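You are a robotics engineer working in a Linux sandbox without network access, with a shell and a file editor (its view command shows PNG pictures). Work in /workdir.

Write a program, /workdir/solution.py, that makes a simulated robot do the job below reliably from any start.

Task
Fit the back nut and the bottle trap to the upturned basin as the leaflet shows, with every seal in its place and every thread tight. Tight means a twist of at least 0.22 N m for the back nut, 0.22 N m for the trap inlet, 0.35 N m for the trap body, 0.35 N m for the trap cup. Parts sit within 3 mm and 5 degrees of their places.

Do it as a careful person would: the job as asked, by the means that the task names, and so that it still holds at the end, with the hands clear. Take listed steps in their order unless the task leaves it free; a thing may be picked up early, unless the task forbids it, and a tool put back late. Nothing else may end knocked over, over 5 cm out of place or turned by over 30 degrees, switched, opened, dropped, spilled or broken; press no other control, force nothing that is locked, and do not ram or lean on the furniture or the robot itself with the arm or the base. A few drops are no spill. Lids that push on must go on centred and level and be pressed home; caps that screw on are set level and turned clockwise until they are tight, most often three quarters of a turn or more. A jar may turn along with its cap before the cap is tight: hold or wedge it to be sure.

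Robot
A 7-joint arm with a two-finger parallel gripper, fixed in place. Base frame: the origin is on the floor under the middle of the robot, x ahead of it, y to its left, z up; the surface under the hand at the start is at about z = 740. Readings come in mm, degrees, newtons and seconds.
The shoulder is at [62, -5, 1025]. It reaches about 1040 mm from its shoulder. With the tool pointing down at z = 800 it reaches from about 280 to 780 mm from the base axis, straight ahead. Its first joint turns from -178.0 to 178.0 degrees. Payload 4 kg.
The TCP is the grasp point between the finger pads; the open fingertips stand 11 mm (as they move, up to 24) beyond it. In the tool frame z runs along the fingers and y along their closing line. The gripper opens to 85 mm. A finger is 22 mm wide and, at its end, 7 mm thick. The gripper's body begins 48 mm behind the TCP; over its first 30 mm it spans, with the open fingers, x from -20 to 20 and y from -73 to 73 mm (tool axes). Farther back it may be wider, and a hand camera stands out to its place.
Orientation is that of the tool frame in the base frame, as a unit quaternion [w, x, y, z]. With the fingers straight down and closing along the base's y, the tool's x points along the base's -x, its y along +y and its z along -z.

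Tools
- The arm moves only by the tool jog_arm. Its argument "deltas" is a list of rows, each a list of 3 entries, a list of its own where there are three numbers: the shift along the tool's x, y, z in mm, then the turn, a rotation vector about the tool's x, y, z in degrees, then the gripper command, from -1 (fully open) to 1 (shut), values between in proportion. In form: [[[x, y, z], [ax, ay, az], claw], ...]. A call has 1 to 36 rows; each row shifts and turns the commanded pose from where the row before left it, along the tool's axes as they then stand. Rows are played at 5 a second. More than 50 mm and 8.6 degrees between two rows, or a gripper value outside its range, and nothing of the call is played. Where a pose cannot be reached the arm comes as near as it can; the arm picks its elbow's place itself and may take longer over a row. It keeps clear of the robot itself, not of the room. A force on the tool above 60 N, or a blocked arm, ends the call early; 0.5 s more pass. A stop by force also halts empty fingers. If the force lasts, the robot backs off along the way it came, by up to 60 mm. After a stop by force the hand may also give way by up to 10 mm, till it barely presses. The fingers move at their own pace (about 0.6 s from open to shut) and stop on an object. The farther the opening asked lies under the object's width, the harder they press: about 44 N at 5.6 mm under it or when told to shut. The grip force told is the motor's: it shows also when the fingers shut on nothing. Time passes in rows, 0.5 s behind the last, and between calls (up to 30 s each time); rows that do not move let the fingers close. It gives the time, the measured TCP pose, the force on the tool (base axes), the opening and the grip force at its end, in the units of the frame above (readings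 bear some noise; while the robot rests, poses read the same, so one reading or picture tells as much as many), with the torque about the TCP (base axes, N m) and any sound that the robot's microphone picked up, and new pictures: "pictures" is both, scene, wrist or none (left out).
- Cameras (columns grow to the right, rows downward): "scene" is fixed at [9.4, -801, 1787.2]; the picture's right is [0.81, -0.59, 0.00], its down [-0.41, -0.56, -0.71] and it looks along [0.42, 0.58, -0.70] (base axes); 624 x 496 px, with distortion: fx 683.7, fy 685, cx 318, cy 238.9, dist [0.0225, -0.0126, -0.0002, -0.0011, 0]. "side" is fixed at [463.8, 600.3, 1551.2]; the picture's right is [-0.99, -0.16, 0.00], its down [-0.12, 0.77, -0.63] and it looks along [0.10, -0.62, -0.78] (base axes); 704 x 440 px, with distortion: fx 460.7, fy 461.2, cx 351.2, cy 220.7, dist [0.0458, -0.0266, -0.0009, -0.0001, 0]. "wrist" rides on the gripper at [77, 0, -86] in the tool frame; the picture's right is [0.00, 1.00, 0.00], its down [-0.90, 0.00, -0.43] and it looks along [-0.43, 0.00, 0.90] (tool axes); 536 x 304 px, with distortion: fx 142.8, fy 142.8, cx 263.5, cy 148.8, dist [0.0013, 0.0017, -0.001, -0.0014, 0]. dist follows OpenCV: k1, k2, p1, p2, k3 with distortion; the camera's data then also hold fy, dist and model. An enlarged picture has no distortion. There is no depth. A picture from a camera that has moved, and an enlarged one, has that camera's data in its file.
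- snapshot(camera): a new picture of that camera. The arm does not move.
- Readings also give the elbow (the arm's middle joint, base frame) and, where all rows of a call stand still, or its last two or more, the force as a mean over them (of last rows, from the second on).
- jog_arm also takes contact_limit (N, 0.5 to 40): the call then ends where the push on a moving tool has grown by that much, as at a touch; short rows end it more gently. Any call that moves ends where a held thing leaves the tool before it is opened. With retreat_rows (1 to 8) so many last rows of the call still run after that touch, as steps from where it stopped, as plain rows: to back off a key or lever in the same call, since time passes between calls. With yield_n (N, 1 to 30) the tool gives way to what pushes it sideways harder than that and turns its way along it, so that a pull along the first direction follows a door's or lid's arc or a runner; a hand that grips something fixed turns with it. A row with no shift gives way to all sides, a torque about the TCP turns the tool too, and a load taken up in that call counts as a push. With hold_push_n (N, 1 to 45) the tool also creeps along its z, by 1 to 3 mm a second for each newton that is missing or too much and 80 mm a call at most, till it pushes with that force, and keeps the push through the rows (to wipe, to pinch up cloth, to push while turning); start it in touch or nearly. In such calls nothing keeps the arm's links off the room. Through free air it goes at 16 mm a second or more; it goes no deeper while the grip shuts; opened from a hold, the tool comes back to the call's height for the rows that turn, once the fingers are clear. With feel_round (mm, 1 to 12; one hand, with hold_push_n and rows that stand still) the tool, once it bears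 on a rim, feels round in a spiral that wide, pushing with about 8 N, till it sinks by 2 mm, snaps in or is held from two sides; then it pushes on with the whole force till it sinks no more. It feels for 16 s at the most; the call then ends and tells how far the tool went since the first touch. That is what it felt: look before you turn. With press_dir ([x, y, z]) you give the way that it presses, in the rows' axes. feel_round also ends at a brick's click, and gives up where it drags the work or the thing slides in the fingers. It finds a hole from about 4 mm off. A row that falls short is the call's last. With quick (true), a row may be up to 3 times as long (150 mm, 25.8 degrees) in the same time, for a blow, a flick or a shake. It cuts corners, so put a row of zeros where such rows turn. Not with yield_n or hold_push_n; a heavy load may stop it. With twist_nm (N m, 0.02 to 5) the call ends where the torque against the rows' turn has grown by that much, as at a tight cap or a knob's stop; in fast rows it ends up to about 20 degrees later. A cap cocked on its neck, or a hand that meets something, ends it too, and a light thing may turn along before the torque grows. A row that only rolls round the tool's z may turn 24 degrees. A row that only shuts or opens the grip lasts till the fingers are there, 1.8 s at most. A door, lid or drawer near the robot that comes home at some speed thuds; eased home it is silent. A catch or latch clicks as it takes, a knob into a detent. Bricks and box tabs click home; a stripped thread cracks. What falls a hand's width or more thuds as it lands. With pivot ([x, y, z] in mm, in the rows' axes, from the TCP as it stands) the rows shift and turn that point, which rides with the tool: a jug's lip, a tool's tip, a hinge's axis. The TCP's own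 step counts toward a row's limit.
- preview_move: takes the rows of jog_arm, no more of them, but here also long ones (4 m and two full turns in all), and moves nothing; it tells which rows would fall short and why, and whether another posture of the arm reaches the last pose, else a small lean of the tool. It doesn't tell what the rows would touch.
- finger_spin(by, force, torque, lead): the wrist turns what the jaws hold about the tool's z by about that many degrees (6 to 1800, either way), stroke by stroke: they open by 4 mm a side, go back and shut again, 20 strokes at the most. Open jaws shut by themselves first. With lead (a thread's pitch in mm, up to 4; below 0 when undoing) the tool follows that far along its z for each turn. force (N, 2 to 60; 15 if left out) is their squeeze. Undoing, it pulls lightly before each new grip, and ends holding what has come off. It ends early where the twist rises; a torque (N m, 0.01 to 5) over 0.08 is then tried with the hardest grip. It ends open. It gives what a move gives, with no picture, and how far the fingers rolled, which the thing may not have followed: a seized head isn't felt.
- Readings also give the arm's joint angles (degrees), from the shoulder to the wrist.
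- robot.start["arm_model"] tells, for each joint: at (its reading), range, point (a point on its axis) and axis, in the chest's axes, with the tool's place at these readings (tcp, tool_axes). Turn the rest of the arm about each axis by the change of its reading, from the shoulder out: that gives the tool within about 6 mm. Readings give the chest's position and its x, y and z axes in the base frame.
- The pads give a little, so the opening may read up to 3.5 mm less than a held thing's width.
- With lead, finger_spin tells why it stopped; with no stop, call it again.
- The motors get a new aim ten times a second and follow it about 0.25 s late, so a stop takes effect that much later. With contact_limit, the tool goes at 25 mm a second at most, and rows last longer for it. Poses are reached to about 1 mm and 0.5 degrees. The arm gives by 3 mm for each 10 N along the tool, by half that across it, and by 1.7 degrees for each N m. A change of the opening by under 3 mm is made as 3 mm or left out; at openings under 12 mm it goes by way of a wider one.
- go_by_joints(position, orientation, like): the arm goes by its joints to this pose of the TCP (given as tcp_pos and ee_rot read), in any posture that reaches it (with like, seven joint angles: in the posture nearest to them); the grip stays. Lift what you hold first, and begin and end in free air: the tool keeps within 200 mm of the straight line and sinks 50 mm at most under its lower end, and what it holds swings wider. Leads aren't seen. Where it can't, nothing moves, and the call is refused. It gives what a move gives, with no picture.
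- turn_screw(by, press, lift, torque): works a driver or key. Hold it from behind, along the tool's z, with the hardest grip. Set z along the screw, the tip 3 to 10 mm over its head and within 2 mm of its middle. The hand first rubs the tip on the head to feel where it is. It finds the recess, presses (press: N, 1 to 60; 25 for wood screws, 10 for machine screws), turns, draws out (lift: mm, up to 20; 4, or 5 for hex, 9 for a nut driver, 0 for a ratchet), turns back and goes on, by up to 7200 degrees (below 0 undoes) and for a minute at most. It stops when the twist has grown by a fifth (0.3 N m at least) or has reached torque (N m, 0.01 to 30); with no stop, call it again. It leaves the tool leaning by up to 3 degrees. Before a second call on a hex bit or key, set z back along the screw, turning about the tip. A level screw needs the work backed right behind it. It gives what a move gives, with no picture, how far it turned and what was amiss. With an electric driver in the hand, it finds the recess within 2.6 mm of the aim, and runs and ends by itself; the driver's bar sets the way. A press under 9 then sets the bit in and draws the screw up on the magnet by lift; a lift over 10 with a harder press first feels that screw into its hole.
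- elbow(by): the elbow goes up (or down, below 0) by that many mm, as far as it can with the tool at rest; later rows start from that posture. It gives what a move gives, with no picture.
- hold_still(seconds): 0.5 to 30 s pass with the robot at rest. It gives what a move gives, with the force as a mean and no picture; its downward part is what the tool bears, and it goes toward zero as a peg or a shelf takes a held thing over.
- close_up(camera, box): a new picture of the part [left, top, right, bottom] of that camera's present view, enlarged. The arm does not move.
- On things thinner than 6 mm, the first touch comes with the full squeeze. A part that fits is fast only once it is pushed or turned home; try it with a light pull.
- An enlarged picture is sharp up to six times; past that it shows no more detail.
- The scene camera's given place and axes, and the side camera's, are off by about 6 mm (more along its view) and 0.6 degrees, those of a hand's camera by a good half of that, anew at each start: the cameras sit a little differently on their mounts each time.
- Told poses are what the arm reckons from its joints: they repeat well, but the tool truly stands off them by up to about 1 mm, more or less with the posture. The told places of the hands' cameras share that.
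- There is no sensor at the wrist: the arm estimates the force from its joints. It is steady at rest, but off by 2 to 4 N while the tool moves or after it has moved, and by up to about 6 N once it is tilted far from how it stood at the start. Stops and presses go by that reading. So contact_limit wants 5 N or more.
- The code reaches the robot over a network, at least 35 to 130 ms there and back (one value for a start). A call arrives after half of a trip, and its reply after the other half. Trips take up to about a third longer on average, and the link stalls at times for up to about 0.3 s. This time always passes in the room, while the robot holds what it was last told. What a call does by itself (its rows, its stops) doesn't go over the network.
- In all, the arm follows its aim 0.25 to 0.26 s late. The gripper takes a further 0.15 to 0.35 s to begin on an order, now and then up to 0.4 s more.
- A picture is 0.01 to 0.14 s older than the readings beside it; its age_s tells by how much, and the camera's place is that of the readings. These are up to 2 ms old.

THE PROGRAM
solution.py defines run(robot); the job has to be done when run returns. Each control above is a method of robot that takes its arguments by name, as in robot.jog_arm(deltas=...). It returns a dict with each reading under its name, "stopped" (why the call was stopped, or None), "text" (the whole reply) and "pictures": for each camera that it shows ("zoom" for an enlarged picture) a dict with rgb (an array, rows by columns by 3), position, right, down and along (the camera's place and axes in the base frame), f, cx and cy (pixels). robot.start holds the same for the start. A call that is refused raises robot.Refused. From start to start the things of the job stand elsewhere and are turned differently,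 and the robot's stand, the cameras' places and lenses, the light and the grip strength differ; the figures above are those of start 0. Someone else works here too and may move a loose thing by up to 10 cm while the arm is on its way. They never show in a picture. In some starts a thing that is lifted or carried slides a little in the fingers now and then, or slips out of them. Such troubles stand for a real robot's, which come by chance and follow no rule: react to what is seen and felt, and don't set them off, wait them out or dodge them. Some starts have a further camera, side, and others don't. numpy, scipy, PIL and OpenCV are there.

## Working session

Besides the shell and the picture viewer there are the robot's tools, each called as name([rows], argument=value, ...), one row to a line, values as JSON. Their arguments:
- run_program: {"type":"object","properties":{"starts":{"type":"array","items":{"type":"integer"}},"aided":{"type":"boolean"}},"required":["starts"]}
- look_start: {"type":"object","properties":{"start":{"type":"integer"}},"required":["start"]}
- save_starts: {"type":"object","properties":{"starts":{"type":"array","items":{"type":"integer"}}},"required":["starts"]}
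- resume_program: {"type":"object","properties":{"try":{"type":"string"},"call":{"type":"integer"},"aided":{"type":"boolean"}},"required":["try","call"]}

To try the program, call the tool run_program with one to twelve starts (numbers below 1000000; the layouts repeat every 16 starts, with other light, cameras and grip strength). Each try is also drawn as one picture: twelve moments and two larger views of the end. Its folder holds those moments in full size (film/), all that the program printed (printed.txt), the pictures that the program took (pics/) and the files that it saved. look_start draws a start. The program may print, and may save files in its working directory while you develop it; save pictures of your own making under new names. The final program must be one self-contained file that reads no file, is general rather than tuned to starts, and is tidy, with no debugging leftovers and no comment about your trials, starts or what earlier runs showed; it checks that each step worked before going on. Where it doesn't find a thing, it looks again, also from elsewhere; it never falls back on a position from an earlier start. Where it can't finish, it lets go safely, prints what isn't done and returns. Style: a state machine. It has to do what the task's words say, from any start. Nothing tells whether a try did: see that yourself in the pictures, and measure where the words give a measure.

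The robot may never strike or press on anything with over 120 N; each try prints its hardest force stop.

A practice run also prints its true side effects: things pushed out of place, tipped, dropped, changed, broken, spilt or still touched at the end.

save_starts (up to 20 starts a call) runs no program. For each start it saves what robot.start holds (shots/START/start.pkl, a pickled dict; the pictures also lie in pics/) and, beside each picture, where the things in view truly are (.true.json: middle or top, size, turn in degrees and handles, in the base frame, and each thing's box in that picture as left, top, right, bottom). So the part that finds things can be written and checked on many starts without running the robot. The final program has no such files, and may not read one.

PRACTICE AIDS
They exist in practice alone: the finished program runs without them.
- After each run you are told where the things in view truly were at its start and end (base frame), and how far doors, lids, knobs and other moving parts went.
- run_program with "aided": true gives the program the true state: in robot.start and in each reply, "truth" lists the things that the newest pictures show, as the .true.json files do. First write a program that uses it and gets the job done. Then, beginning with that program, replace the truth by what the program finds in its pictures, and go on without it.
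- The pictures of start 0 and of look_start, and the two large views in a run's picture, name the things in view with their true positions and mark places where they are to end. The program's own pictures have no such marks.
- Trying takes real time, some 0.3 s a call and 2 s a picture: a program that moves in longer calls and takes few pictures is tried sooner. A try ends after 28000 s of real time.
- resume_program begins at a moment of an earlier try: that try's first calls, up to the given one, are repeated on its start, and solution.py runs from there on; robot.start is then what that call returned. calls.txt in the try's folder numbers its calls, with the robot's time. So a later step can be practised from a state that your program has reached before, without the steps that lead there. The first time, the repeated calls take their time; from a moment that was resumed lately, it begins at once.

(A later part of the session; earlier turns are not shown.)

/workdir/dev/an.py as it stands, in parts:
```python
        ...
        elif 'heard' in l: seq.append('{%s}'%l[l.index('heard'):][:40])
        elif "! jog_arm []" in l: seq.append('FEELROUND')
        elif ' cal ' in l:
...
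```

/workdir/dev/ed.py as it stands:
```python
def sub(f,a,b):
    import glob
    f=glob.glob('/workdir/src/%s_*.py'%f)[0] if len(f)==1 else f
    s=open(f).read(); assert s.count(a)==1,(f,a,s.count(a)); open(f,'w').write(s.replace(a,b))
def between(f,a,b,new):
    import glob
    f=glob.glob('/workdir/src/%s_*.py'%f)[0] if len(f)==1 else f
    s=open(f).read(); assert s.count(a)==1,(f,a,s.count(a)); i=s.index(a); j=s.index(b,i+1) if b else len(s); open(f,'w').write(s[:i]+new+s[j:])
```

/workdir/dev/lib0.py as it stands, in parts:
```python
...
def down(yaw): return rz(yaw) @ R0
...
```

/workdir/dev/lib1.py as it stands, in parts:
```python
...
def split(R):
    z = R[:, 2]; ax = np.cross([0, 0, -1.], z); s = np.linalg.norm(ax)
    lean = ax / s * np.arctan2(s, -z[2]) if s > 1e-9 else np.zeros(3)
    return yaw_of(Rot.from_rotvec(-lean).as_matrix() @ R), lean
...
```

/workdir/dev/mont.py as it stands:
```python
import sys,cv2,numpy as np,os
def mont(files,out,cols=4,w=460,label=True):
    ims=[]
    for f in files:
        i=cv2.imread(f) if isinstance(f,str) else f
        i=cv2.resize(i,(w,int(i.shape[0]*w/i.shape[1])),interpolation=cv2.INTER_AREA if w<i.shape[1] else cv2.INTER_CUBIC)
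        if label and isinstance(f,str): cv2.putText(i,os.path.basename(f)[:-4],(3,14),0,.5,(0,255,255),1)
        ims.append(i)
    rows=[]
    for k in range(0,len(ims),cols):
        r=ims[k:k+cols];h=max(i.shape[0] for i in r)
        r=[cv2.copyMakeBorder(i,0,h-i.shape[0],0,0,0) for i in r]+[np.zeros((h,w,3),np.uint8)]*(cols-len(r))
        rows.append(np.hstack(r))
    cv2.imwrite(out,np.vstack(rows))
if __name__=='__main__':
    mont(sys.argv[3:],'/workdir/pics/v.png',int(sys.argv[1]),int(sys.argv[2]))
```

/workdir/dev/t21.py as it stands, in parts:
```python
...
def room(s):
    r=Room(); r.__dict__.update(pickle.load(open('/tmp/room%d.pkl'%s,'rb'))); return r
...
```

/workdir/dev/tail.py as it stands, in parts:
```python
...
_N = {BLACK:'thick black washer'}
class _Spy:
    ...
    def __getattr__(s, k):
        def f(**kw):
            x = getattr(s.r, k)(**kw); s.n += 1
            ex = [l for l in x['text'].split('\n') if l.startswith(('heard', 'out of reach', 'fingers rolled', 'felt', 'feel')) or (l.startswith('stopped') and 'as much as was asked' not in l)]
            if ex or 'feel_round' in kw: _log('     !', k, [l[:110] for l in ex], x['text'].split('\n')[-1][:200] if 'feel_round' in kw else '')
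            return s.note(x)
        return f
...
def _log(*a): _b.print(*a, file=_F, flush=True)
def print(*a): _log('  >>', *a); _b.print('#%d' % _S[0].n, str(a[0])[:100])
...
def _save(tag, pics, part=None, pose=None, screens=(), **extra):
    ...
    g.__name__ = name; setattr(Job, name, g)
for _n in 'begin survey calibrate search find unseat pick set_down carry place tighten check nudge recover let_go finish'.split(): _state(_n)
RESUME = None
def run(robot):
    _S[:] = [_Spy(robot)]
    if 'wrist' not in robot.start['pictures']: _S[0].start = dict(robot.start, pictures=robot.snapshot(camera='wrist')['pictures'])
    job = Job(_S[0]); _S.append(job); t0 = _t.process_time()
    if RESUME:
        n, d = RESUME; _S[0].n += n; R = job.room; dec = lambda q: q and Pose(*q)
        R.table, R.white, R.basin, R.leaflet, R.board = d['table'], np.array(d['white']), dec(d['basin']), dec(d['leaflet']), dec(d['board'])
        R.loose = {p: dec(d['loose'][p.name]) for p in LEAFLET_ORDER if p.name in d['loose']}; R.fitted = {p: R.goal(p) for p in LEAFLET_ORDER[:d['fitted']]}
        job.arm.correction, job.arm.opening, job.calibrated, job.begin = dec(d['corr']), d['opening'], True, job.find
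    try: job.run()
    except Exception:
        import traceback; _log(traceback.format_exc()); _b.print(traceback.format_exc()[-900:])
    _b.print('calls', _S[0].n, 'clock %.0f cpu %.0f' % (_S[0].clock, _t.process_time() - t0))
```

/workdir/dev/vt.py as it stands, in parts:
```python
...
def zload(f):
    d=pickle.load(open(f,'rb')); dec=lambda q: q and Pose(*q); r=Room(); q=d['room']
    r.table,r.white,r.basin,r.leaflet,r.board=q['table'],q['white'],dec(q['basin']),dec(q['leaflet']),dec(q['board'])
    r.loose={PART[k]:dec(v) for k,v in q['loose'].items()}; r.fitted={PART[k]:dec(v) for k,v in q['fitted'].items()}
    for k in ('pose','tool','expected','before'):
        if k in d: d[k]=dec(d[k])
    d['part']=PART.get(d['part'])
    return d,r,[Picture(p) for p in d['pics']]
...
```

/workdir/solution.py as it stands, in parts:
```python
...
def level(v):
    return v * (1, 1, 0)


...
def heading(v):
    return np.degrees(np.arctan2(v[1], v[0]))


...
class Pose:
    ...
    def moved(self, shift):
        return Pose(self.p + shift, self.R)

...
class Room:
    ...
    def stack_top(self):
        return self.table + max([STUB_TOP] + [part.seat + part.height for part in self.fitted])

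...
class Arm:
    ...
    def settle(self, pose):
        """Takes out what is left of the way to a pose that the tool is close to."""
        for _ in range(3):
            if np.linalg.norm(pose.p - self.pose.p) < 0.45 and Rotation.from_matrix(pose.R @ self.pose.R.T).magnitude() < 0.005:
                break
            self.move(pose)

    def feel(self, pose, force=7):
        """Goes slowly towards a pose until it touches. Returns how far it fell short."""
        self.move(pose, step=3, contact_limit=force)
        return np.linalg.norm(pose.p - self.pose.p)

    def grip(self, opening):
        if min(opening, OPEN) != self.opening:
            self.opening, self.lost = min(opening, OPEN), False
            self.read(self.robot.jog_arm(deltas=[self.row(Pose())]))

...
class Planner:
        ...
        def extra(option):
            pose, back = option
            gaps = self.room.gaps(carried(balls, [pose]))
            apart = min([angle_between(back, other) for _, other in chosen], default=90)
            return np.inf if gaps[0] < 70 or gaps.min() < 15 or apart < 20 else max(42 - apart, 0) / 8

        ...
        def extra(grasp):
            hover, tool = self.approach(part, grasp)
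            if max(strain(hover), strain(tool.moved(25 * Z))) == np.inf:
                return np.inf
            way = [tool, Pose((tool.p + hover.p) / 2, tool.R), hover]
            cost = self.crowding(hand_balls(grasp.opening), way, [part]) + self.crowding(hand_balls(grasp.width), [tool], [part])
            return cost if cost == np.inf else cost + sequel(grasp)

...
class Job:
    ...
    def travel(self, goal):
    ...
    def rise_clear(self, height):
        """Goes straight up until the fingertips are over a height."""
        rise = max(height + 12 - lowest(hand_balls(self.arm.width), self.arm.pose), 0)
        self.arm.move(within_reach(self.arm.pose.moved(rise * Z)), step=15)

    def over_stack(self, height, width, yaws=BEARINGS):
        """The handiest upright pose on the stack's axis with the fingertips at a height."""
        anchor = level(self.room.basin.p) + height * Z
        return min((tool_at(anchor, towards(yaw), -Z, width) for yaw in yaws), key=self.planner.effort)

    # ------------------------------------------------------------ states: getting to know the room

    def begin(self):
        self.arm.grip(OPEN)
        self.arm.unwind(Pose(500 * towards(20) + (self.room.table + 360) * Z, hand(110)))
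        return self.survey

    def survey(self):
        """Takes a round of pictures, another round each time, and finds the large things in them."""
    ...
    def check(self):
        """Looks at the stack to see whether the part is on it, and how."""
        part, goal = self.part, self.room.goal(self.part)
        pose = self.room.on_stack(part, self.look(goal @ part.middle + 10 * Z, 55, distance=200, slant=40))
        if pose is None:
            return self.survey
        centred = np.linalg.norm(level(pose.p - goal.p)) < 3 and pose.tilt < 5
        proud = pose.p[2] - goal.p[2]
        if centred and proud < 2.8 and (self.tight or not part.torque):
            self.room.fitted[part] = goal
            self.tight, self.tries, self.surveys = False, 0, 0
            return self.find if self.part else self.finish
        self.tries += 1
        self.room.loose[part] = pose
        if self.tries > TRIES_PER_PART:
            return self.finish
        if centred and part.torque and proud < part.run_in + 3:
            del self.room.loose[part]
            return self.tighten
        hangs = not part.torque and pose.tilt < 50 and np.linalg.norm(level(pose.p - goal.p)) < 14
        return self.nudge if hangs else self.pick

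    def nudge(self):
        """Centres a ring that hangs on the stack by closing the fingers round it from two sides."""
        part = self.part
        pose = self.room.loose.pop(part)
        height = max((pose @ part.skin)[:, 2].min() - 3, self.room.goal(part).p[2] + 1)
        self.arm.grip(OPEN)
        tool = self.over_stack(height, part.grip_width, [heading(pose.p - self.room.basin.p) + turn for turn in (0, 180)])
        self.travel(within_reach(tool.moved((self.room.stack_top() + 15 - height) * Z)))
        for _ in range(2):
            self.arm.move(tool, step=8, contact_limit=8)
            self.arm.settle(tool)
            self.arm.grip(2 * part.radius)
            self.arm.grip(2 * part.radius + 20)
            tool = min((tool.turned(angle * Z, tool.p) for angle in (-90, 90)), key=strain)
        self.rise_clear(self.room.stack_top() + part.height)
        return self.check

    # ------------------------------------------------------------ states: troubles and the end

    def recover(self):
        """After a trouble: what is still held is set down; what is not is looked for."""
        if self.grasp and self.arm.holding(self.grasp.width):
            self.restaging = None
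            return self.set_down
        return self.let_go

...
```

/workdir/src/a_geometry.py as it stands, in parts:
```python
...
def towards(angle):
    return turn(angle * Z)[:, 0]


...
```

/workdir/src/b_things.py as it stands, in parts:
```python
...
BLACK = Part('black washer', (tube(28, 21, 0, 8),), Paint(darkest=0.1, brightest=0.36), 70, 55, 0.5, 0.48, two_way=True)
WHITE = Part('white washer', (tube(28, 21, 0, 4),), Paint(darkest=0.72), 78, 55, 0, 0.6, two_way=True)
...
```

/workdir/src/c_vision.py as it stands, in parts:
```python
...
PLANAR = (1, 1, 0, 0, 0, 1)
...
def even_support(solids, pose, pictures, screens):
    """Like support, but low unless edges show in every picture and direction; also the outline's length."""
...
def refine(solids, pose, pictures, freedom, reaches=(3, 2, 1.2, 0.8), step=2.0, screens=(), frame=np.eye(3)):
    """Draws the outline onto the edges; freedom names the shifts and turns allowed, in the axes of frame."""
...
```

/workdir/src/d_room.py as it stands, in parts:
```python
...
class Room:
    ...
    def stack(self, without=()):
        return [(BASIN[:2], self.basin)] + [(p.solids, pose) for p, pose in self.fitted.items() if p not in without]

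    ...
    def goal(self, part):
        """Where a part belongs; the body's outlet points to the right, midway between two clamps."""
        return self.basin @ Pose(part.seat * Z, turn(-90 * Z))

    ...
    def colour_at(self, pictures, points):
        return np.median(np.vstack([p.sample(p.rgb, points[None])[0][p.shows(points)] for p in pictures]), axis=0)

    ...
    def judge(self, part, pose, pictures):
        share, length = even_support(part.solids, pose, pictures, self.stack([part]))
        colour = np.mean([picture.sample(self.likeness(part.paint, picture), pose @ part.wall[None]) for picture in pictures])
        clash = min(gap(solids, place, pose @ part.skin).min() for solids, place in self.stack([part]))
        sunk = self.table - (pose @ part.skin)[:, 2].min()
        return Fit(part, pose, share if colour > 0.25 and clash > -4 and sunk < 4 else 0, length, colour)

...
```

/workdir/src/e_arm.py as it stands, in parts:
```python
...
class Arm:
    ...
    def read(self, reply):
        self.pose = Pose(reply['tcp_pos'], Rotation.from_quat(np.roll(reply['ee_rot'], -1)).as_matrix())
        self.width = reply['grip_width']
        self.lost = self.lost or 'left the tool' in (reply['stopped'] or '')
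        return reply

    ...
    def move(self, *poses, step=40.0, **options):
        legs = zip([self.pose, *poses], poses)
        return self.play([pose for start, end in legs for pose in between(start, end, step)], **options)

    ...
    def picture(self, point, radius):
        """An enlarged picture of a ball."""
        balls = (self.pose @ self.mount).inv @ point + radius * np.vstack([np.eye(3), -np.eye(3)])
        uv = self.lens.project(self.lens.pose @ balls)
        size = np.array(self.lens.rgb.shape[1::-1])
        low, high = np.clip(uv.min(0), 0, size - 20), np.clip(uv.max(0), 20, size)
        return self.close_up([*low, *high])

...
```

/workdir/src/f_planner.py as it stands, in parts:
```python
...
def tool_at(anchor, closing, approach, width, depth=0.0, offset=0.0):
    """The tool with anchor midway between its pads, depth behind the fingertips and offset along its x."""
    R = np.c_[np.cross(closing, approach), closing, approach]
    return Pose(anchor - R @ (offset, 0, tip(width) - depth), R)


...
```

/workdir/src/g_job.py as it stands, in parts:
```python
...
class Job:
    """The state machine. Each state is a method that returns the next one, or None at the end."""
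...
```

View /workdir/pics/v.png

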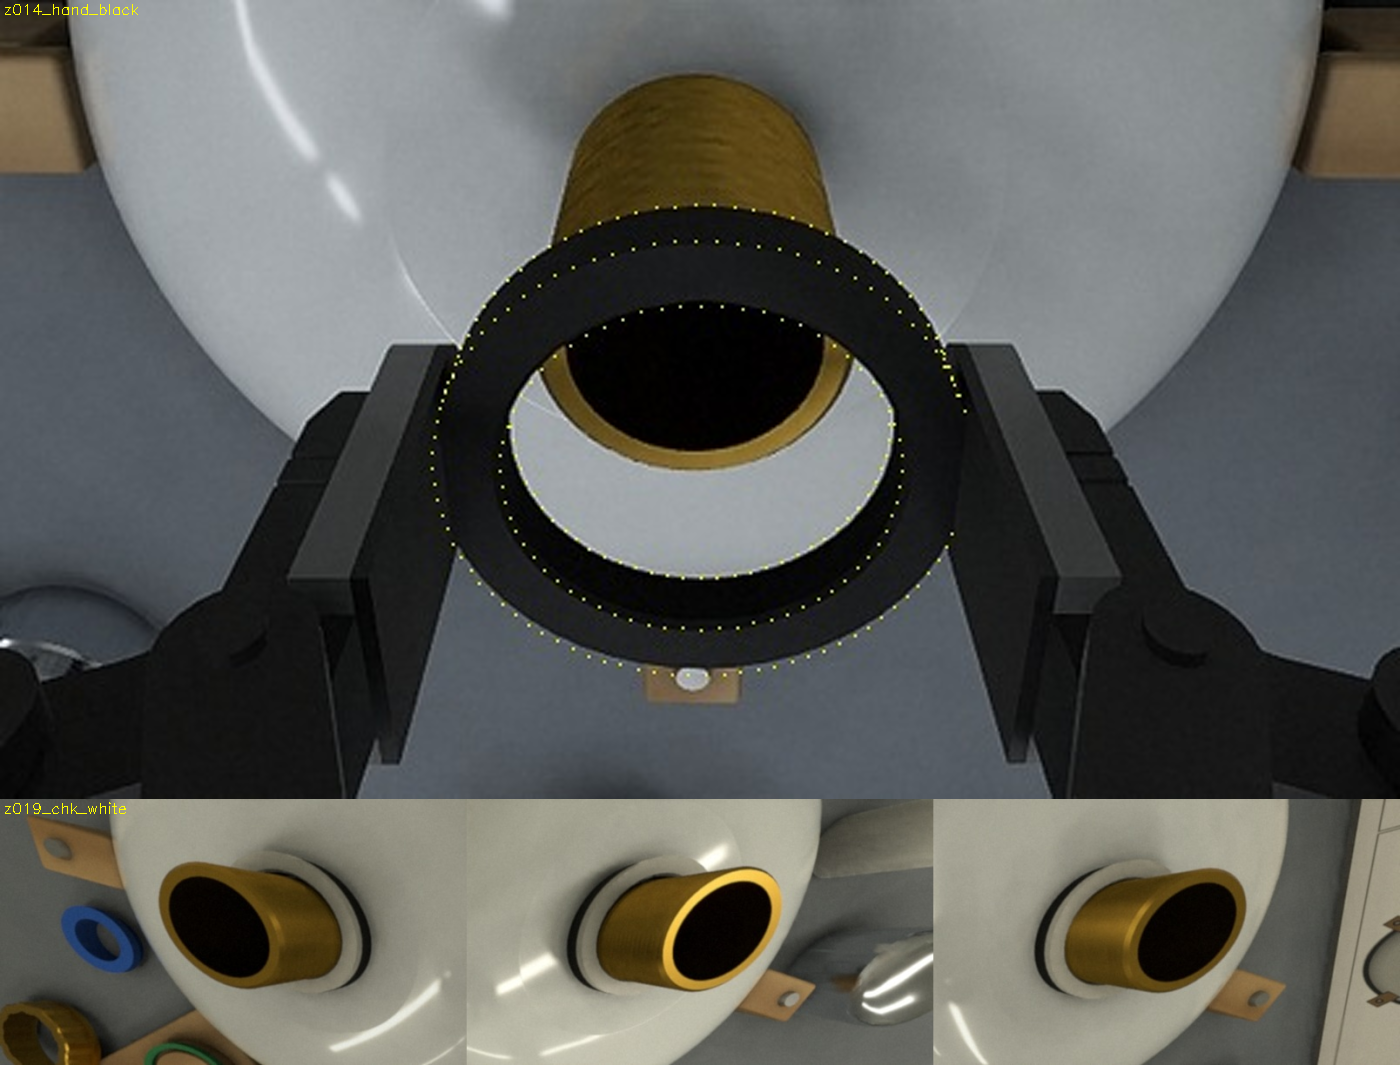

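```bash
cd /workdir; dev/lg 037_start0 170 | sed -n '/CARRY black/,/FIND white/p' | grep -v recognise | head -30; dev/lg 037_start0 170 | grep "recognise black"; cat > /tmp/t.py <<'E'
exec(open('/workdir/dev/vt.py').read())
for f in sorted(glob.glob('/workdir/runs/03[27]_*/z019*chk_white.pkl')):
    d,r,P=zload(f); g=r.goal(WHITE); q=refine(WHITE.solids,g,P,PLANAR,(1.5,1),2,r.stack()); ft=r.judge(WHITE,q,P)
    print(f[-32:],even_support(WHITE.solids,q,P,r.stack()),ft.colour,r.white,r.colour_at(P,q@WHITE.wall))
E
python3 /tmp/t.py; python3 dev/mont.py 1 1400 $(ls runs/037_start0/z*chk_green.jpg | head -2) $(ls runs/037_start1/z*chk_green.jpg | sed -n '1p;2p;13p')
```

```text
#108 t213 CARRY black w55.2 tries0
     ! jog_arm ['stopped in row 5: the held thing left the tool; the commanded pose is now the measured one'] 
  >> black washer: carry: stopped in row 5: the held thing left the tool; the commanded pose is now the measured one
#109 t215 RECOVER black w0.0 tries1
#109 t215 LET_GO black w0.0 tries1
#111 t218 FIND black w71.3 tries1
#118 t226 SURVEY black w85.1 tries1
#128 t254 SEARCH black w85.1 tries1
    z015 board [662.6 264.2 739.8]
#134 t268 FIND black w85.1 tries1
#140 t276 PICK black w85.1 tries1
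    grasp pitch 0 open 71 lean 0
    z018 confirm True [-0.7  0.3  0. ] 0.53 err[-1.3 -1.  -0.2] tilt0/0
    feel left [ 0.2  0.1 -0.1]
#149 t288 CARRY black w55.2 tries1
    z019 in_hand [-1.6  0.7 -1.7] [-0.  -2.3 -0. ] 0.45 err[-0.9 -0.7 -0.4] tilt2/1 exp err[ 0.8 -0.9 -2.1] tilt0/1
#154 t294 PLACE black w55.2 tries1
    feel left [ -0.5  -0.3 -46.7]
     ! jog_arm ['stopped in row 5: it sank and bears again, or is held from two sides; the commanded pose is now the measured o'] stopped in row 5: it sank and bears agai
    feel left [ 0.7  0.2 -4.2]
#163 t308 CHECK black w71.3 tries1
    z020 on_stack [-0.2 -0.8  0.5] 0.53 err[-1.  -0.4  0.2] tilt1/0
#170 t319 FIND white w85.1 tries0
    z002 recognise black [570.1 217.5 759.8] 0.55 err[-0.9 -1.5 -0.2] tilt0/0
    z012 recognise black [570.2 217.6 759.8] 0.53 err[-0.8 -1.4 -0.2] tilt0/0
    z016 recognise black [570.2 215.8 759.8] 0.53 err[-0.8 -1.2 -0.2] tilt0/0
    z017 recognise black [570.4 215.8 759.8] 0.55 err[-0.6 -1.2 -0.2] tilt0/0
ns/032_start0/z019_chk_white.pkl (np.float32(0.46763283), 300.6666666666667) 0.2872517 [167. 174. 172.] [107.  106.5  95. ]
ns/032_start7/z019_chk_white.pkl (np.float32(0.4769043), 301.3333333333333) 0.3401536 [186. 200. 201.] [122.  128.  117.5]
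ns/037_start1/z019_chk_white.pkl (np.float32(0.45724782), 301.33333333333337) 0.35583815 [160.  166.5 164.5] [100.5  98.5  91. ]
s/037_start13/z019_chk_white.pkl (np.float32(0.46423107), 300.0) 0.3766889 [167. 170. 167.] [112.  112.5 103.5]
ns/037_start2/z019_chk_white.pkl (np.float32(0.42714694), 295.3333333333333) 0.1689964 [191. 190. 172.] [116.  110.5  92.5]
```

View /workdir/pics/v.png

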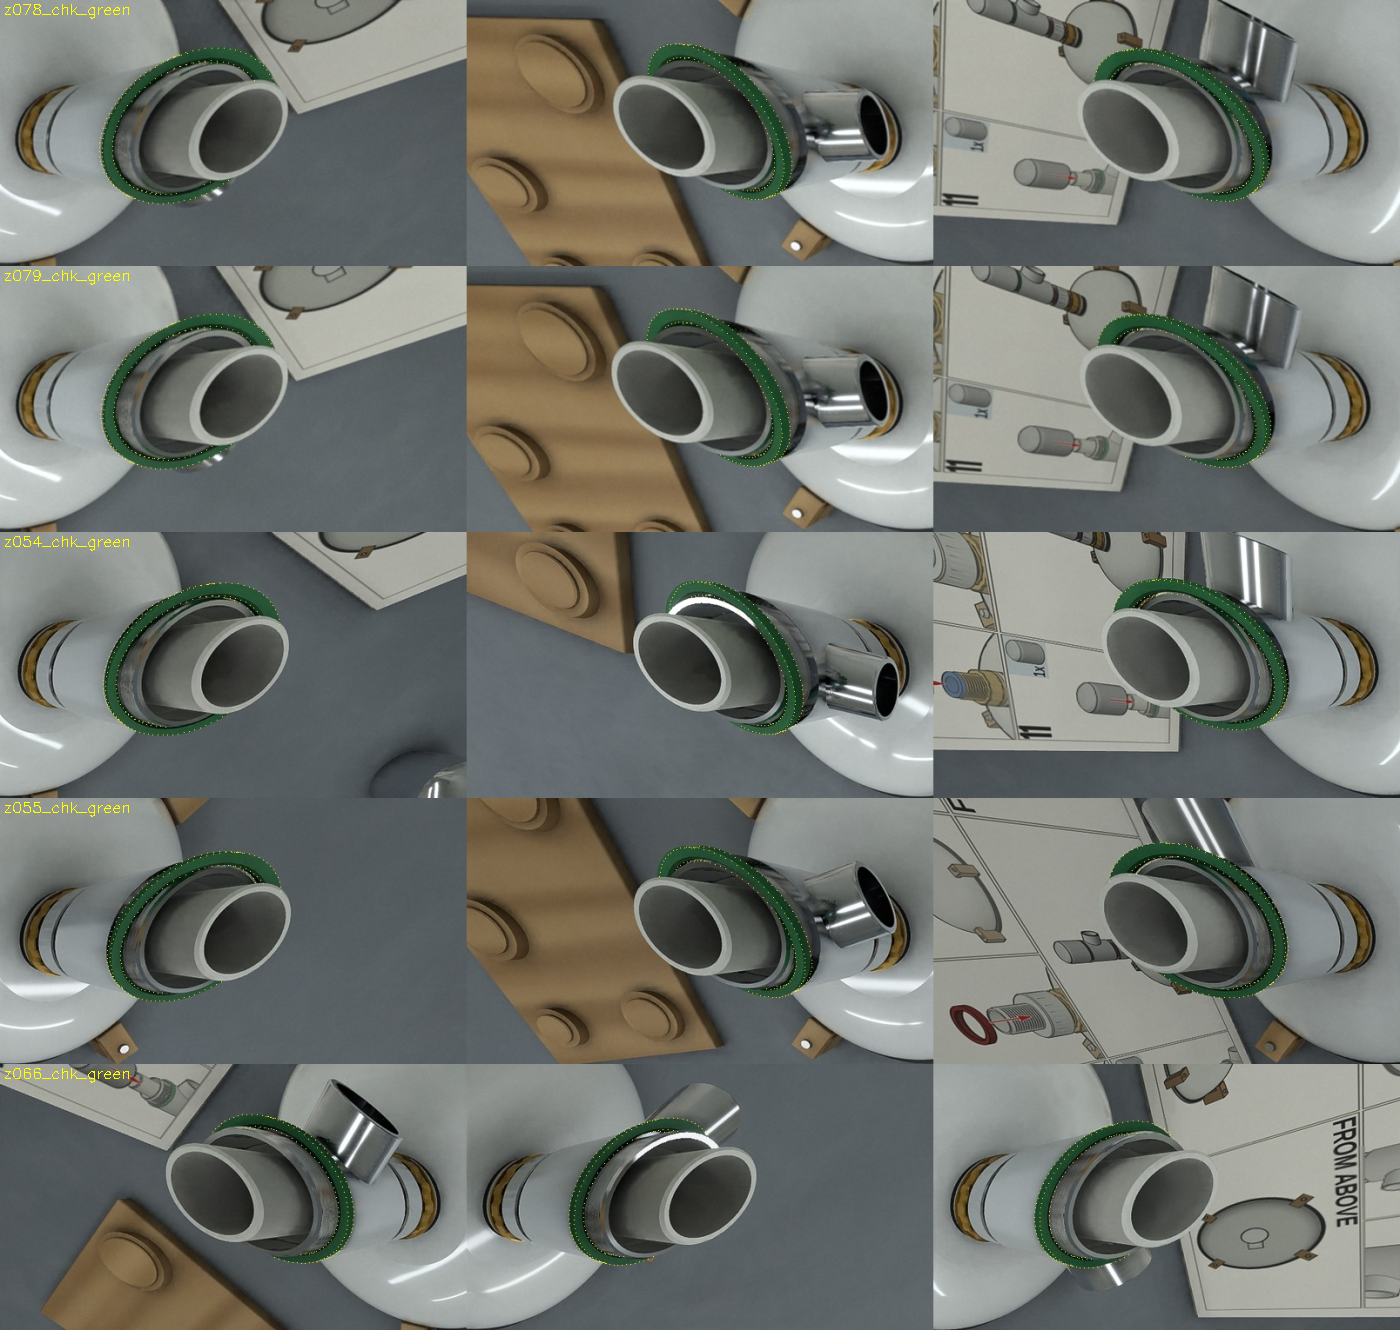

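```bash
cd /workdir; for s in 0 1; do dev/lg 037_start$s 170 | sed -n '/CARRY green/,$p' | head -12; done; grep "^STATE" runs/037_start0/log.txt | tail -1 | cut -c1-20;  grep "^STATE" runs/037_start1/log.txt | tail -2 | cut -c1-20; dev/lg 037_start1 170 | grep on_stack | tail -13 | cut -c1-100
```

```text
#713 t1716 CARRY green w5.9 tries3
    z077 in_hand [-0.9  0.5 -2.6] [-4.1  1.1  0.2] 0.44 err[-0.9 -1.  -0.4] tilt4/4 exp err[-0.4 -0.3 -3. ] tilt0/4
#718 t1722 PLACE green w5.9 tries3
    feel left [0.3 0.6 0.2]
#725 t1729 CHECK green w16.7 tries3
    z078 on_stack [0.2 0.1 6.6] 0.46 err[-0.8 -1.  -0.7] tilt16/15
#732 t1738 NUDGE green w85.1 tries4
#746 t1763 CHECK green w78.8 tries4
    z079 on_stack [ 0.1 -0.1  7.1] 0.47 err[-0.9 -1.3 -0.2] tilt16/15
#753 t1771 NUDGE green w85.1 tries5
#764 t1796 CHECK green w78.3 tries5
    z080 on_stack [ 0.4 -0.3  7. ] 0.47 err[-0.6 -1.3 -0.4] tilt18/15
#489 t1165 CARRY green w6.4 tries2
    z053 in_hand [1.3 0.3 0.1] [ 0.8 -1.6 -0.2] 0.44 err[ 0.9  1.2 -0.2] tilt1/1 exp err[-0.3  0.8 -0.1] tilt0/1
#494 t1172 PLACE green w6.4 tries2
    feel left [0.1 0.4 0.9]
#501 t1180 CHECK green w16.8 tries2
    z054 on_stack [ 0.6 -0.1  6.5] 0.46 err[ 0.8  1.5 -0.8] tilt17/15
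#508 t1190 NUDGE green w85.2 tries3
#522 t1216 CHECK green w78.4 tries3
    z055 on_stack [ 0.4 -0.4  6.7] 0.47 err[ 0.5  1.2 -0.7] tilt17/15
#529 t1226 NUDGE green w85.2 tries4
#540 t1252 CHECK green w78.4 tries4
    z056 on_stack [ 0.3 -0.2  7. ] 0.47 err[ 0.5  1.4 -0.4] tilt16/15
STATE 697 {'table': 
STATE 473 {'table': 
STATE 748 {'table': 
    z055 on_stack [ 0.4 -0.4  6.7] 0.47 err[ 0.5  1.2 -0.7] tilt17/15
    z056 on_stack [ 0.3 -0.2  7. ] 0.47 err[ 0.5  1.4 -0.4] tilt16/15
    z057 on_stack [0.3 0.  6.4] 0.48 err[ 0.5  1.6 -0.9] tilt15/13
    z058 on_stack [ 0.5 -0.2  6.5] 0.46 err[ 0.7  1.4 -0.9] tilt14/13
    z059 on_stack [ 0.3 -0.3  6. ] 0.48 err[ 0.5  1.3 -1.4] tilt15/13
    z060 on_stack [ 0.5 -0.   6.3] 0.49 err[ 0.6  1.5 -1.1] tilt15/13
    z061 on_stack [ 0.8 -0.4  6.1] 0.44 err[ 1.   1.3 -1.3] tilt15/13
    z062 on_stack [ 0.5 -0.1  6. ] 0.49 err[ 0.8  1.5 -0.3] tilt14/13
    z063 on_stack [ 0.8 -0.3  5.4] 0.46 err[ 1.   1.3 -0.9] tilt14/13
    z064 on_stack [ 0.5 -0.2  5.9] 0.48 err[ 0.7  1.4 -0.5] tilt15/13
    z065 on_stack [ 0.5 -0.2  5.7] 0.48 err[ 0.7  1.4 -0.6] tilt14/13
    z066 on_stack [ 0.7 -0.3  0.2] 0.50 err[ 0.3  1.  -0.1] tilt1/0
    z070 on_stack [ 0.7 -0.4 -0. ] 0.28 err[ 1.3  1.1 -0.3] tilt0/0
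```

```bash
cd /workdir; cat > dev/build.sh <<'E'
#!/bin/bash
# build.sh -> final solution.py ; build.sh dev [run_dir call [first_state]] -> with dev tail (optionally resuming; uses last STATE line at or before call)
cd /workdir; cat src/[a-z]_*.py > solution.py
if [ "$1" = dev ]; then cat dev/tail.py >> solution.py
  [ -n "$2" ] && echo "RESUME = ($3, $(awk -v n=$3 '$1=="STATE" && $2<=n {l=$0} END{print l}' runs/$2/log.txt | cut -d' ' -f3-), '${4:-find}')" >> solution.py
  [ -f dev/extra.py ] && cat dev/extra.py >> solution.py
fi
python3 -c "import ast;ast.parse(open('solution.py').read())"; wc -l solution.py
E
python3 - <<'E'
exec(open('dev/ed.py').read())
sub('dev/tail.py','n, d = RESUME;','n, d, first = RESUME;')
sub('dev/tail.py',"d['opening'], True, job.find","min(job.arm.width, 85) if first != 'find' else d['opening'], True, getattr(job, first)")
sub('dev/tail.py',"if ex or 'feel_round' in kw: _log('     !', k, [l[:110] for l in ex], x['text'].split('\\n')[-1][:200] if 'feel_round' in kw else '')","if ex or 'feel_round' in kw: _log('     !', k, 'FEELROUND' if 'feel_round' in kw else '', [l[:110] for l in ex])")
sub('dev/an.py','''elif "! jog_arm []" in l''','''elif "FEELROUND" in l or "! jog_arm []" in l''')
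between('g','    def nudge(','    # ------------------------------------------------------------ states: troubles','''    def centre(self):
        """Centres a ring that lies askew on the stack by closing the fingers round it."""
        part = self.part
        pose = self.room.loose.pop(part)
        height = max((pose @ part.skin)[:, 2].min() - 3, self.room.goal(part).p[2] + 1)
        self.reach_down(height, 2 * part.radius + 26, heading(pose.p - self.room.basin.p))
        for opening in (8, 4, 0, 10):
            self.arm.grip(2 * part.radius + opening)
        self.rise_clear(self.room.stack_top() + part.height)
        return self.check

    def press(self):
        """Pushes down the high side of a ring that has jammed on its way down."""
        part = self.part
        pose = self.room.loose.pop(part)
        self.reach_down(self.room.goal(part).p[2] + part.height - 2, 2 * part.bore + 2, heading(pose.axis))
        self.rise_clear(self.room.stack_top() + part.height)
        return self.check

''')
sub('g','''    # ------------------------------------------------------------ states: getting to know''','''    def reach_down(self, height, opening, bearing):
        """Lowers the fingers astride the stack, along a bearing, until they touch or their tips are at a height."""
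        self.arm.grip(opening)
        tool = self.over_stack(height, opening, (bearing, bearing + 180))
        hover = tool.moved((self.room.stack_top() + 20 - height) * Z)
        self.travel(hover)
        self.arm.settle(hover)
        self.arm.feel(tool, 10)

    # ------------------------------------------------------------ states: getting to know''')
between('g','        hangs = not part.torque','    def centre','''        if part.torque or not part.flat or pose.tilt > 50 or offset > 14:
            return self.pick
        return self.press if offset < 2 or self.tries % 2 else self.centre

''')
sub('g','''        centred = np.linalg.norm(level(pose.p - goal.p)) < 3 and pose.tilt < 5
        proud = pose.p[2] - goal.p[2]
''','''        offset, proud = np.linalg.norm(level(pose.p - goal.p)), pose.p[2] - goal.p[2]
        centred = offset < 3 and pose.tilt < 5
''')
sub('dev/tail.py','check nudge recover','check centre press recover')
E
dev/build.sh dev 037_start0 725 check
```

```text
1657 solution.py
```

resume_program(try="037_start0", call=725, aided=true)

```text
start 0: the program ran to its end; ended at 2145 s after 200 calls; force stops 0; side effects: none; picture: runs/038_start0/film.png
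truly, at the start (base frame, mm): thick black washer middle [571.0, 219.0, 764.0], turned -92.0 degrees; white washer middle [664.0, 316.0, 762.0], turned -92.0 degrees; blue seal middle [475.0, 61.0, 745.0], turned 49.0 degrees; red seal middle [574.0, 319.0, 762.0], turned -92.0 degrees; dip tube middle [512.0, -140.0, 770.0], turned 90.0 degrees; green seal middle [751.0, 213.0, 762.0], turned -92.0 degrees; back nut middle [623.0, 139.0, 747.0], turned 149.0 degrees; trap inlet middle [668.0, -427.0, 763.0], turned -65.0 degrees; trap body middle [571.0, -342.0, 767.0], turned 109.0 degrees; trap cup middle [496.0, -227.0, 764.0], turned -95.0 degrees
truly, at the end (base frame, mm): thick black washer middle [718.0, -50.0, 814.0], turned -96.0 degrees; white washer middle [718.0, -50.0, 820.0], turned -93.0 degrees; blue seal middle [717.0, -50.0, 853.0], turned 59.0 degrees; red seal middle [718.0, -50.0, 865.0], turned -139.0 degrees; dip tube middle [718.0, -50.0, 927.0], turned 104.0 degrees; green seal middle [717.0, -48.0, 935.0], turned -96.0 degrees; back nut middle [718.0, -50.0, 829.0], turned 134.0 degrees; trap inlet middle [718.0, -50.0, 866.0], turned -71.0 degrees; trap body middle [718.0, -61.0, 903.0], turned -88.0 degrees; trap cup middle [496.0, -227.0, 764.0], turned -95.0 degrees
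#924 Not done: green seal, trap cup
calls 924 clock 2145 cpu 113
```

```bash
cd /workdir; dev/lg 038_start0 150 | head -40; dev/lg 037_start0 150 | sed -n '/FIND body/,/FIND tube/p' | grep -v "feel left\|confirm\|grasp None"
```

```text
#725 t1729 CHECK green w16.7 tries0
    z001 on_stack [ 0.3 -0.   6.9] 0.46 err[-0.7 -1.1 -0.4] tilt17/15
#732 t1738 PRESS green w85.1 tries1
    feel left [-0.   1.2 -1.8]
#739 t1758 CHECK green w52.4 tries1
    z002 on_stack [-0.7  1.5  8.5] 0.48 err[-0.8 -0.6  0.1] tilt19/19
#746 t1766 PRESS green w85.1 tries2
    feel left [ 0.6 -0.1 -1.5]
#753 t1786 CHECK green w52.4 tries2
    z003 on_stack [-0.7  1.5  8.3] 0.47 err[-0.8 -0.6  0. ] tilt19/19
#760 t1794 PRESS green w85.1 tries3
    feel left [ 0.2 -0.1 -1.6]
#767 t1814 CHECK green w52.4 tries3
    z004 on_stack [-0.7  1.5  8.6] 0.47 err[-0.8 -0.6  0.2] tilt19/19
#774 t1823 PRESS green w85.1 tries4
    feel left [ 0.3  0.2 -1.4]
#781 t1843 CHECK green w52.4 tries4
    z005 on_stack [-0.8  1.5  8.6] 0.47 err[-0.9 -0.5  0.3] tilt19/19
#788 t1851 PRESS green w85.1 tries5
    feel left [-0.   0.7 -1.7]
#795 t1871 CHECK green w52.4 tries5
    z006 on_stack [-0.3  1.3  8. ] 0.47 err[-0.4 -0.7 -0.4] tilt19/18
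#802 t1880 PRESS green w85.1 tries6
    feel left [-0.4 -0.5 -1.5]
#809 t1899 CHECK green w52.4 tries6
    z007 on_stack [-0.2  1.   7.8] 0.49 err[-0.3 -1.  -0.6] tilt18/18
#816 t1908 PRESS green w85.1 tries7
    feel left [-0.6  0.6 -1.8]
#821 t1926 CHECK green w52.4 tries7
    z008 on_stack [-0.4  1.4  8.4] 0.48 err[-0.5 -0.7  0.1] tilt19/18
#828 t1935 PRESS green w85.1 tries8
    feel left [ 0.6 -0.3 -1.3]
#835 t1954 CHECK green w52.4 tries8
    z009 on_stack [-0.6  1.1  8.3] 0.47 err[-0.6 -0.9 -0. ] tilt18/18
#842 t1963 PRESS green w85.1 tries9
    feel left [-0.   0.1 -1.3]
#849 t1983 CHECK green w52.4 tries9
    z010 on_stack [-0.3  0.5  7.8] 0.47 err[-0.4 -0.6 -0.5] tilt18/17
#856 t1991 PRESS green w85.1 tries10
    feel left [-0.1  0.5 -2.6]
#375 t836 FIND body w85.1 tries0
    z042 recognise body [ 540.8 -365.9  767.2] 0.21 err[-0.9 -1.7 -0.3] tilt90/90 yaw109/109
#381 t850 PICK body w85.1 tries0
    grasp pitch 65 open 85 lean 25
#389 t881 SET_DOWN body w77.2 tries0
     ! jog_arm ['stopped in row 5: the held thing left the tool; the commanded pose is now the measured one'] 
  >> trap body: set_down: stopped in row 5: the held thing left the tool; the commanded pose is now the measured one
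#390 t882 LET_GO body w27.5 tries1
#392 t885 FIND body w85.1 tries1
    z044 recognise - [ 571.6 -357.3  774.8] None None
#398 t892 SURVEY body w85.1 tries1
#408 t939 SEARCH body w85.1 tries1
    z045 board [657.2 266.9 739.8]
    z046 recognise body [ 557.7 -449.7  767.7] 0.24 err[ 0.1 -1.8 -0.1] tilt90/90 yaw-34/-35
#414 t953 FIND body w85.1 tries1
    z047 recognise body [ 557.6 -449.3  767.4] 0.21 err[-0.4 -1.3 -0.8] tilt90/90 yaw-35/-35
#420 t976 PICK body w85.1 tries1
    grasp pitch 90 open 84 lean 2
#427 t1006 SET_DOWN body w69.5 tries1
#431 t1013 FIND body w84.0 tries2
    z049 recognise body [ 536.7 -423.1  767.5] 0.24 err[-1.2 -0.1 -0.8] tilt90/90 yaw-34/-35
#438 t1021 PICK body w84.0 tries2
    grasp pitch 90 open 84 lean 2
#445 t1050 SET_DOWN body w69.5 tries2
#452 t1059 FIND body w84.5 tries3
    z051 recognise body [ 537.7 -383.1  767.9] 0.26 err[-0.9 -0.2 -0. ] tilt90/90 yaw-34/-34
#459 t1067 PICK body w84.5 tries3
    grasp pitch 90 open 84 lean 0
#468 t1097 SET_DOWN body w69.5 tries3
#475 t1106 FIND body w84.5 tries4
    z053 recognise body [ 576.5 -343.7  767.4] 0.22 err[-0.8 -1.   3.4] tilt90/90 yaw-34/-34
#482 t1114 PICK body w84.5 tries4
    grasp pitch 45 open 85 lean 45
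#488 t1143 SET_DOWN body w79.6 tries4
     ! jog_arm ['stopped in row 14: the held thing left the tool; the commanded pose is now the measured one'] 
  >> trap body: set_down: stopped in row 14: the held thing left the tool; the commanded pose is now the measured one
#489 t1147 LET_GO body w29.3 tries5
#491 t1150 FIND body w85.1 tries5
    z055 recognise - [ 557.1 -334.2  774.8] None None
#497 t1157 SURVEY body w85.1 tries5
#507 t1200 SEARCH body w85.1 tries5
    z056 board [657.7 266.6 739.8]
    z057 recognise body [ 644.3 -308.3  767.1] 0.18 err[ 0.  -0.9  1.8] tilt90/90 yaw-70/-70
#513 t1217 FIND body w85.1 tries5
    z058 recognise body [ 643.7 -308.1  768.1] 0.18 err[-0.6 -0.8  1.6] tilt90/90 yaw-70/-70
#519 t1241 PICK body w85.1 tries5
    grasp pitch 94 open 85 lean 9
#525 t1270 SET_DOWN body w78.8 tries5
#532 t1280 FIND body w85.1 tries6
    z060 recognise body [ 584.6 -322.5  768. ] 0.21 err[-0.4 -0.7  0.6] tilt90/90 yaw-30/-30
#538 t1288 PICK body w85.1 tries6
    grasp pitch 94 open 85 lean 13
#546 t1319 SET_DOWN body w77.7 tries6
#553 t1328 FIND body w85.1 tries7
    z062 recognise body [ 587.1 -367.1  767.5] 0.21 err[-0.6 -1.6  1.4] tilt90/90 yaw-30/-30
#559 t1336 PICK body w85.1 tries7
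    grasp pitch 45 open 85 lean 45
#567 t1369 SET_DOWN body w79.2 tries7
#574 t1382 FIND body w85.1 tries8
    z064 recognise body [ 557.5 -372.3  739.8] 0.30 err[-0.7 -0.9 -0.2] tilt0/0 yaw145/144
#580 t1390 PICK body w85.1 tries8
    grasp pitch 0 open 63 lean 0
#589 t1417 CARRY body w47.3 tries8
    z066 in_hand [0.8 0.4 5.6] [-0.   0.6 -0. ] 0.35 err[-1.1 -1.5  0.7] tilt1/1 yaw103/103 exp err[-0.5 -0.8  6.4] tilt0/1 yaw103/103
#594 t1423 PLACE body w47.3 tries8
#600 t1431 TIGHTEN body w63.6 tries8
     ! finger_spin ['fingers rolled: 830.0'] 
     ! finger_spin ['fingers rolled: 85.0', 'stopped: the twist at the wrist rose to the torque asked for'] 
#607 t1526 CHECK body w61.6 tries8
    z067 on_stack [ 0.2 -0.4 -0.3] 0.37 err[ 0.2 -1.1 -0.5] tilt0/0 yaw-86/-88
#614 t1534 FIND tube w85.1 tries0
```

```bash
cd /workdir; python3 - <<'E'
exec(open('dev/ed.py').read())
sub('g','''        self.reach_down(self.room.goal(part).p[2] + part.height - 2, 2 * part.bore + 2, heading(pose.axis))
''','''        self.reach_down(self.room.goal(part).p[2] + part.height, 2 * part.bore - 8, heading(pose.axis))
''')
E
cat > dev/extra.py <<'E'
TRIES_PER_PART = 4
E
dev/build.sh dev 037_start0 725 check
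```

```text
1658 solution.py
```

resume_program(try="037_start0", call=725, aided=true)

```text
start 0: the program ran to its end; ended at 1910 s after 64 calls; force stops 0; side effects: none; picture: runs/039_start0/film.png
truly, at the start (base frame, mm): thick black washer middle [571.0, 219.0, 764.0], turned -92.0 degrees; white washer middle [664.0, 316.0, 762.0], turned -92.0 degrees; blue seal middle [475.0, 61.0, 745.0], turned 49.0 degrees; red seal middle [574.0, 319.0, 762.0], turned -92.0 degrees; dip tube middle [512.0, -140.0, 770.0], turned 90.0 degrees; green seal middle [751.0, 213.0, 762.0], turned -92.0 degrees; back nut middle [623.0, 139.0, 747.0], turned 149.0 degrees; trap inlet middle [668.0, -427.0, 763.0], turned -65.0 degrees; trap body middle [571.0, -342.0, 767.0], turned 109.0 degrees; trap cup middle [496.0, -227.0, 764.0], turned -95.0 degrees
truly, at the end (base frame, mm): thick black washer middle [718.0, -50.0, 814.0], turned -96.0 degrees; white washer middle [718.0, -50.0, 820.0], turned -93.0 degrees; dip tube middle [718.0, -50.0, 927.0], turned 98.0 degrees; green seal middle [718.0, -49.0, 925.0], turned -97.0 degrees; back nut middle [718.0, -50.0, 829.0], turned 134.0 degrees; trap inlet middle [718.0, -50.0, 866.0], turned -71.0 degrees; trap body middle [717.0, -61.0, 903.0], turned -94.0 degrees; trap cup middle [718.0, -50.0, 951.0], turned 134.0 degrees
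#788 The trap is fitted.
calls 788 clock 1910 cpu 27
```

```bash
cd /workdir; dev/lg 039_start0 150 | head -30
```

```text
#725 t1729 CHECK green w16.7 tries0
    z001 on_stack [0.3 0.  6.9] 0.46 err[-0.7 -1.1 -0.4] tilt17/15
#732 t1738 PRESS green w85.1 tries1
    feel left [  0.8  -0.3 -10.4]
#739 t1758 CHECK green w42.0 tries1
    z002 on_stack [0.1 0.3 0.2] 0.50 err[-0.7 -1.3  0. ] tilt0/0
#746 t1766 FIND cup w85.1 tries0
    z003 recognise cup [ 495.9 -228.   739.8] 0.21 err[-0.1 -1.  -0.2] tilt0/0
#752 t1780 PICK cup w85.1 tries0
    grasp pitch 0 open 74 lean 0
    z004 confirm True [ 0.3 -0.  -0. ] 0.20 err[ 0.2 -1.  -0.2] tilt0/0
    feel left [1.2 1.  0.7]
#761 t1796 CARRY cup w57.6 tries0
    z005 in_hand [-1.1  0.3  1.6] [0.  1.5 0. ] 0.25 err[-1.5 -1.  -1.7] tilt1/0 exp err[-0.4 -0.7 -0.1] tilt0/0
#766 t1802 PLACE cup w57.6 tries0
    feel left [-0.   0.8 -1.3]
#772 t1812 TIGHTEN cup w74.8 tries0
     ! finger_spin  ['fingers rolled: 892.0', 'stopped: the twist at the wrist rose to the torque asked for']
#780 t1891 CHECK cup w72.8 tries0
    z006 on_stack [ 0.1  0.7 -0.4] 0.31 err[-0.3 -0.3 -0.6] tilt1/0
#787 t1900 FINISH - w85.1 tries0
  >> The trap is fitted.
```

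```bash
cd /workdir; dev/lg 037_start1 150 | sed -n '/CARRY body/,/FIND tube/p'; cat > dev/extra.py <<'E'

def _exp(self):
  try:
    A,R=self.arm,self.room; S=_S[0]; P=BLACK
    def T(tag=None):
        p=A.picture(A.pose@(20*Z),50)
        if tag: _save(tag,[p])
        return S.truth[_N[P]]
    def ts(tag=None): t=T(tag); return '%s t%d w%.1f'%(np.array(t['centre']),t['tilt'],A.width)
    out=towards(0)
    def where():
        self.travel(tool_at(np.array([580,-251,800.]),out,-Z,50)); return np.array(T()['centre'])*(1,1,0)+R.table*Z
    for mode,w,lev in [('o',0,.5),('o',51,.5),('o',48,.5),('o',53,.5),('o',44,.5),('w',0,3),('w',0,1.5),('w',0,4)]:
        p=where()
        tool,op=(tool_at(p+lev*Z,out,-Z,max(w,30)),68) if mode=='o' else (tool_at(p+23*out+lev*Z,out,-Z,10),20)
        A.grip(op); self.travel(tool.moved(25*Z)); A.settle(tool.moved(25*Z)); A.feel(tool,8); A.grip(w); s=ts('a')
        f=S.hold_still(seconds=.5)['grip_force']; A.move(A.pose.moved(25*Z),step=8); s+=' g%.0f | '%f+ts('b')
        A.move(A.pose.moved(60*X),A.pose); s+=' | '+ts(); A.feel(tool,6)
        for o in np.arange(A.width+4,op,5): A.grip(o)
        A.grip(op); A.move(A.pose.moved(30*Z),step=8); _log(mode,w,lev,s)
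  except Trouble as t: _log(t)
Job.find=_exp
E
dev/build.sh dev 037_start3 127
```

```text
#379 t902 CARRY body w47.6 tries2
    z043 in_hand [-1.   0.6 -0. ] [ 0. -0. -0.] 0.34 err[ 0.8  1.4 -0.7] tilt0/1 yaw103/102 exp err[-0.3  1.7 -0.7] tilt0/1 yaw103/102
#384 t911 PLACE body w47.2 tries2
    feel left [ 0.  -0.1 -3.6]
#390 t919 TIGHTEN body w64.0 tries2
     ! finger_spin ['fingers rolled: 924.0', 'stopped: the twist at the wrist rose to the torque asked for'] 
#398 t1003 CHECK body w61.6 tries2
    z044 on_stack [ 0.1 -0.  -0.3] 0.38 err[ 0.6  1.3 -0.6] tilt0/0 yaw-75/-74
#405 t1013 FIND tube w85.2 tries0
1679 solution.py
```

resume_program(try="037_start3", call=127, aided=true)

```text
start 3: the program ran to its end; ended at 443 s after 171 calls; force stops 0; side effects: none; picture: runs/040_start3/film.png
truly, at the start (base frame, mm): thick black washer middle [518.0, 160.0, 764.0], turned -71.0 degrees; white washer middle [570.0, 284.0, 762.0], turned -71.0 degrees; blue seal middle [765.0, 62.0, 745.0], turned -83.0 degrees; red seal middle [485.0, 255.0, 762.0], turned -71.0 degrees; dip tube middle [698.0, -261.0, 770.0], turned -155.0 degrees; green seal middle [688.0, 220.0, 762.0], turned -71.0 degrees; back nut middle [645.0, 334.0, 759.0], turned -150.0 degrees; trap inlet middle [365.0, -53.0, 763.0], turned 72.0 degrees; trap body middle [468.0, -341.0, 767.0], turned 173.0 degrees; trap cup middle [409.0, -225.0, 764.0], turned 34.0 degrees; seal board middle [586.0, 237.0, 751.0], turned -71.0 degrees
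truly, at the end (base frame, mm): thick black washer middle [567.0, -252.0, 744.0], turned -165.0 degrees; white washer middle [570.0, 284.0, 762.0], turned -71.0 degrees; blue seal middle [765.0, 62.0, 745.0], turned -83.0 degrees; red seal middle [485.0, 255.0, 762.0], turned -71.0 degrees; dip tube middle [698.0, -261.0, 770.0], turned -155.0 degrees; green seal middle [688.0, 220.0, 762.0], turned -71.0 degrees; back nut middle [645.0, 334.0, 759.0], turned -150.0 degrees; trap inlet middle [365.0, -53.0, 763.0], turned 72.0 degrees; trap body middle [468.0, -341.0, 767.0], turned 173.0 degrees; trap cup middle [409.0, -225.0, 764.0], turned 34.0 degrees; leaflet middle [918.0, -66.0, 873.0], turned -88.0 degrees
calls 297 clock 443 cpu 1
```

```bash
cd /workdir; dev/lg 040_start3 200 | grep -v "feel left" | head -30; python3 dev/mont.py 4 400 $(ls runs/040_start3/z*_b.jpg)
```

```text
o 0 0.5 [ 577. -250.  744.] t0 w0.0 g26 | [ 577. -250.  744.] t0 w0.0 | [ 577. -250.  744.] t0 w0.0
o 51 0.5 [ 570. -251.  744.] t0 w51.3 g2 | [ 569. -251.  768.] t0 w51.3 | [ 569. -251.  768.] t0 w51.3
o 48 0.5 [ 570. -250.  744.] t0 w49.3 g2 | [ 570. -250.  768.] t0 w49.0 | [ 570. -250.  768.] t0 w49.0
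o 53 0.5 [ 570. -252.  744.] t0 w54.1 g1 | [ 569. -251.  764.] t0 w54.1 | [ 569. -251.  744.] t0 w53.0
o 44 0.5 [ 569. -251.  744.] t0 w45.2 g3 | [ 569. -251.  769.] t0 w45.2 | [ 569. -251.  769.] t0 w45.2
w 0 3 [ 569. -251.  744.] t0 w9.5 g32 | [ 570. -251.  769.] t0 w9.5 | [ 570. -251.  770.] t0 w9.5
w 0 1.5 [ 569. -251.  744.] t0 w9.5 g32 | [ 568. -251.  769.] t0 w9.5 | [ 568. -251.  770.] t0 w9.5
w 0 4 [ 568. -251.  744.] t0 w9.5 g32 | [ 568. -252.  769.] t0 w9.5 | [ 569. -251.  769.] t0 w9.5
```

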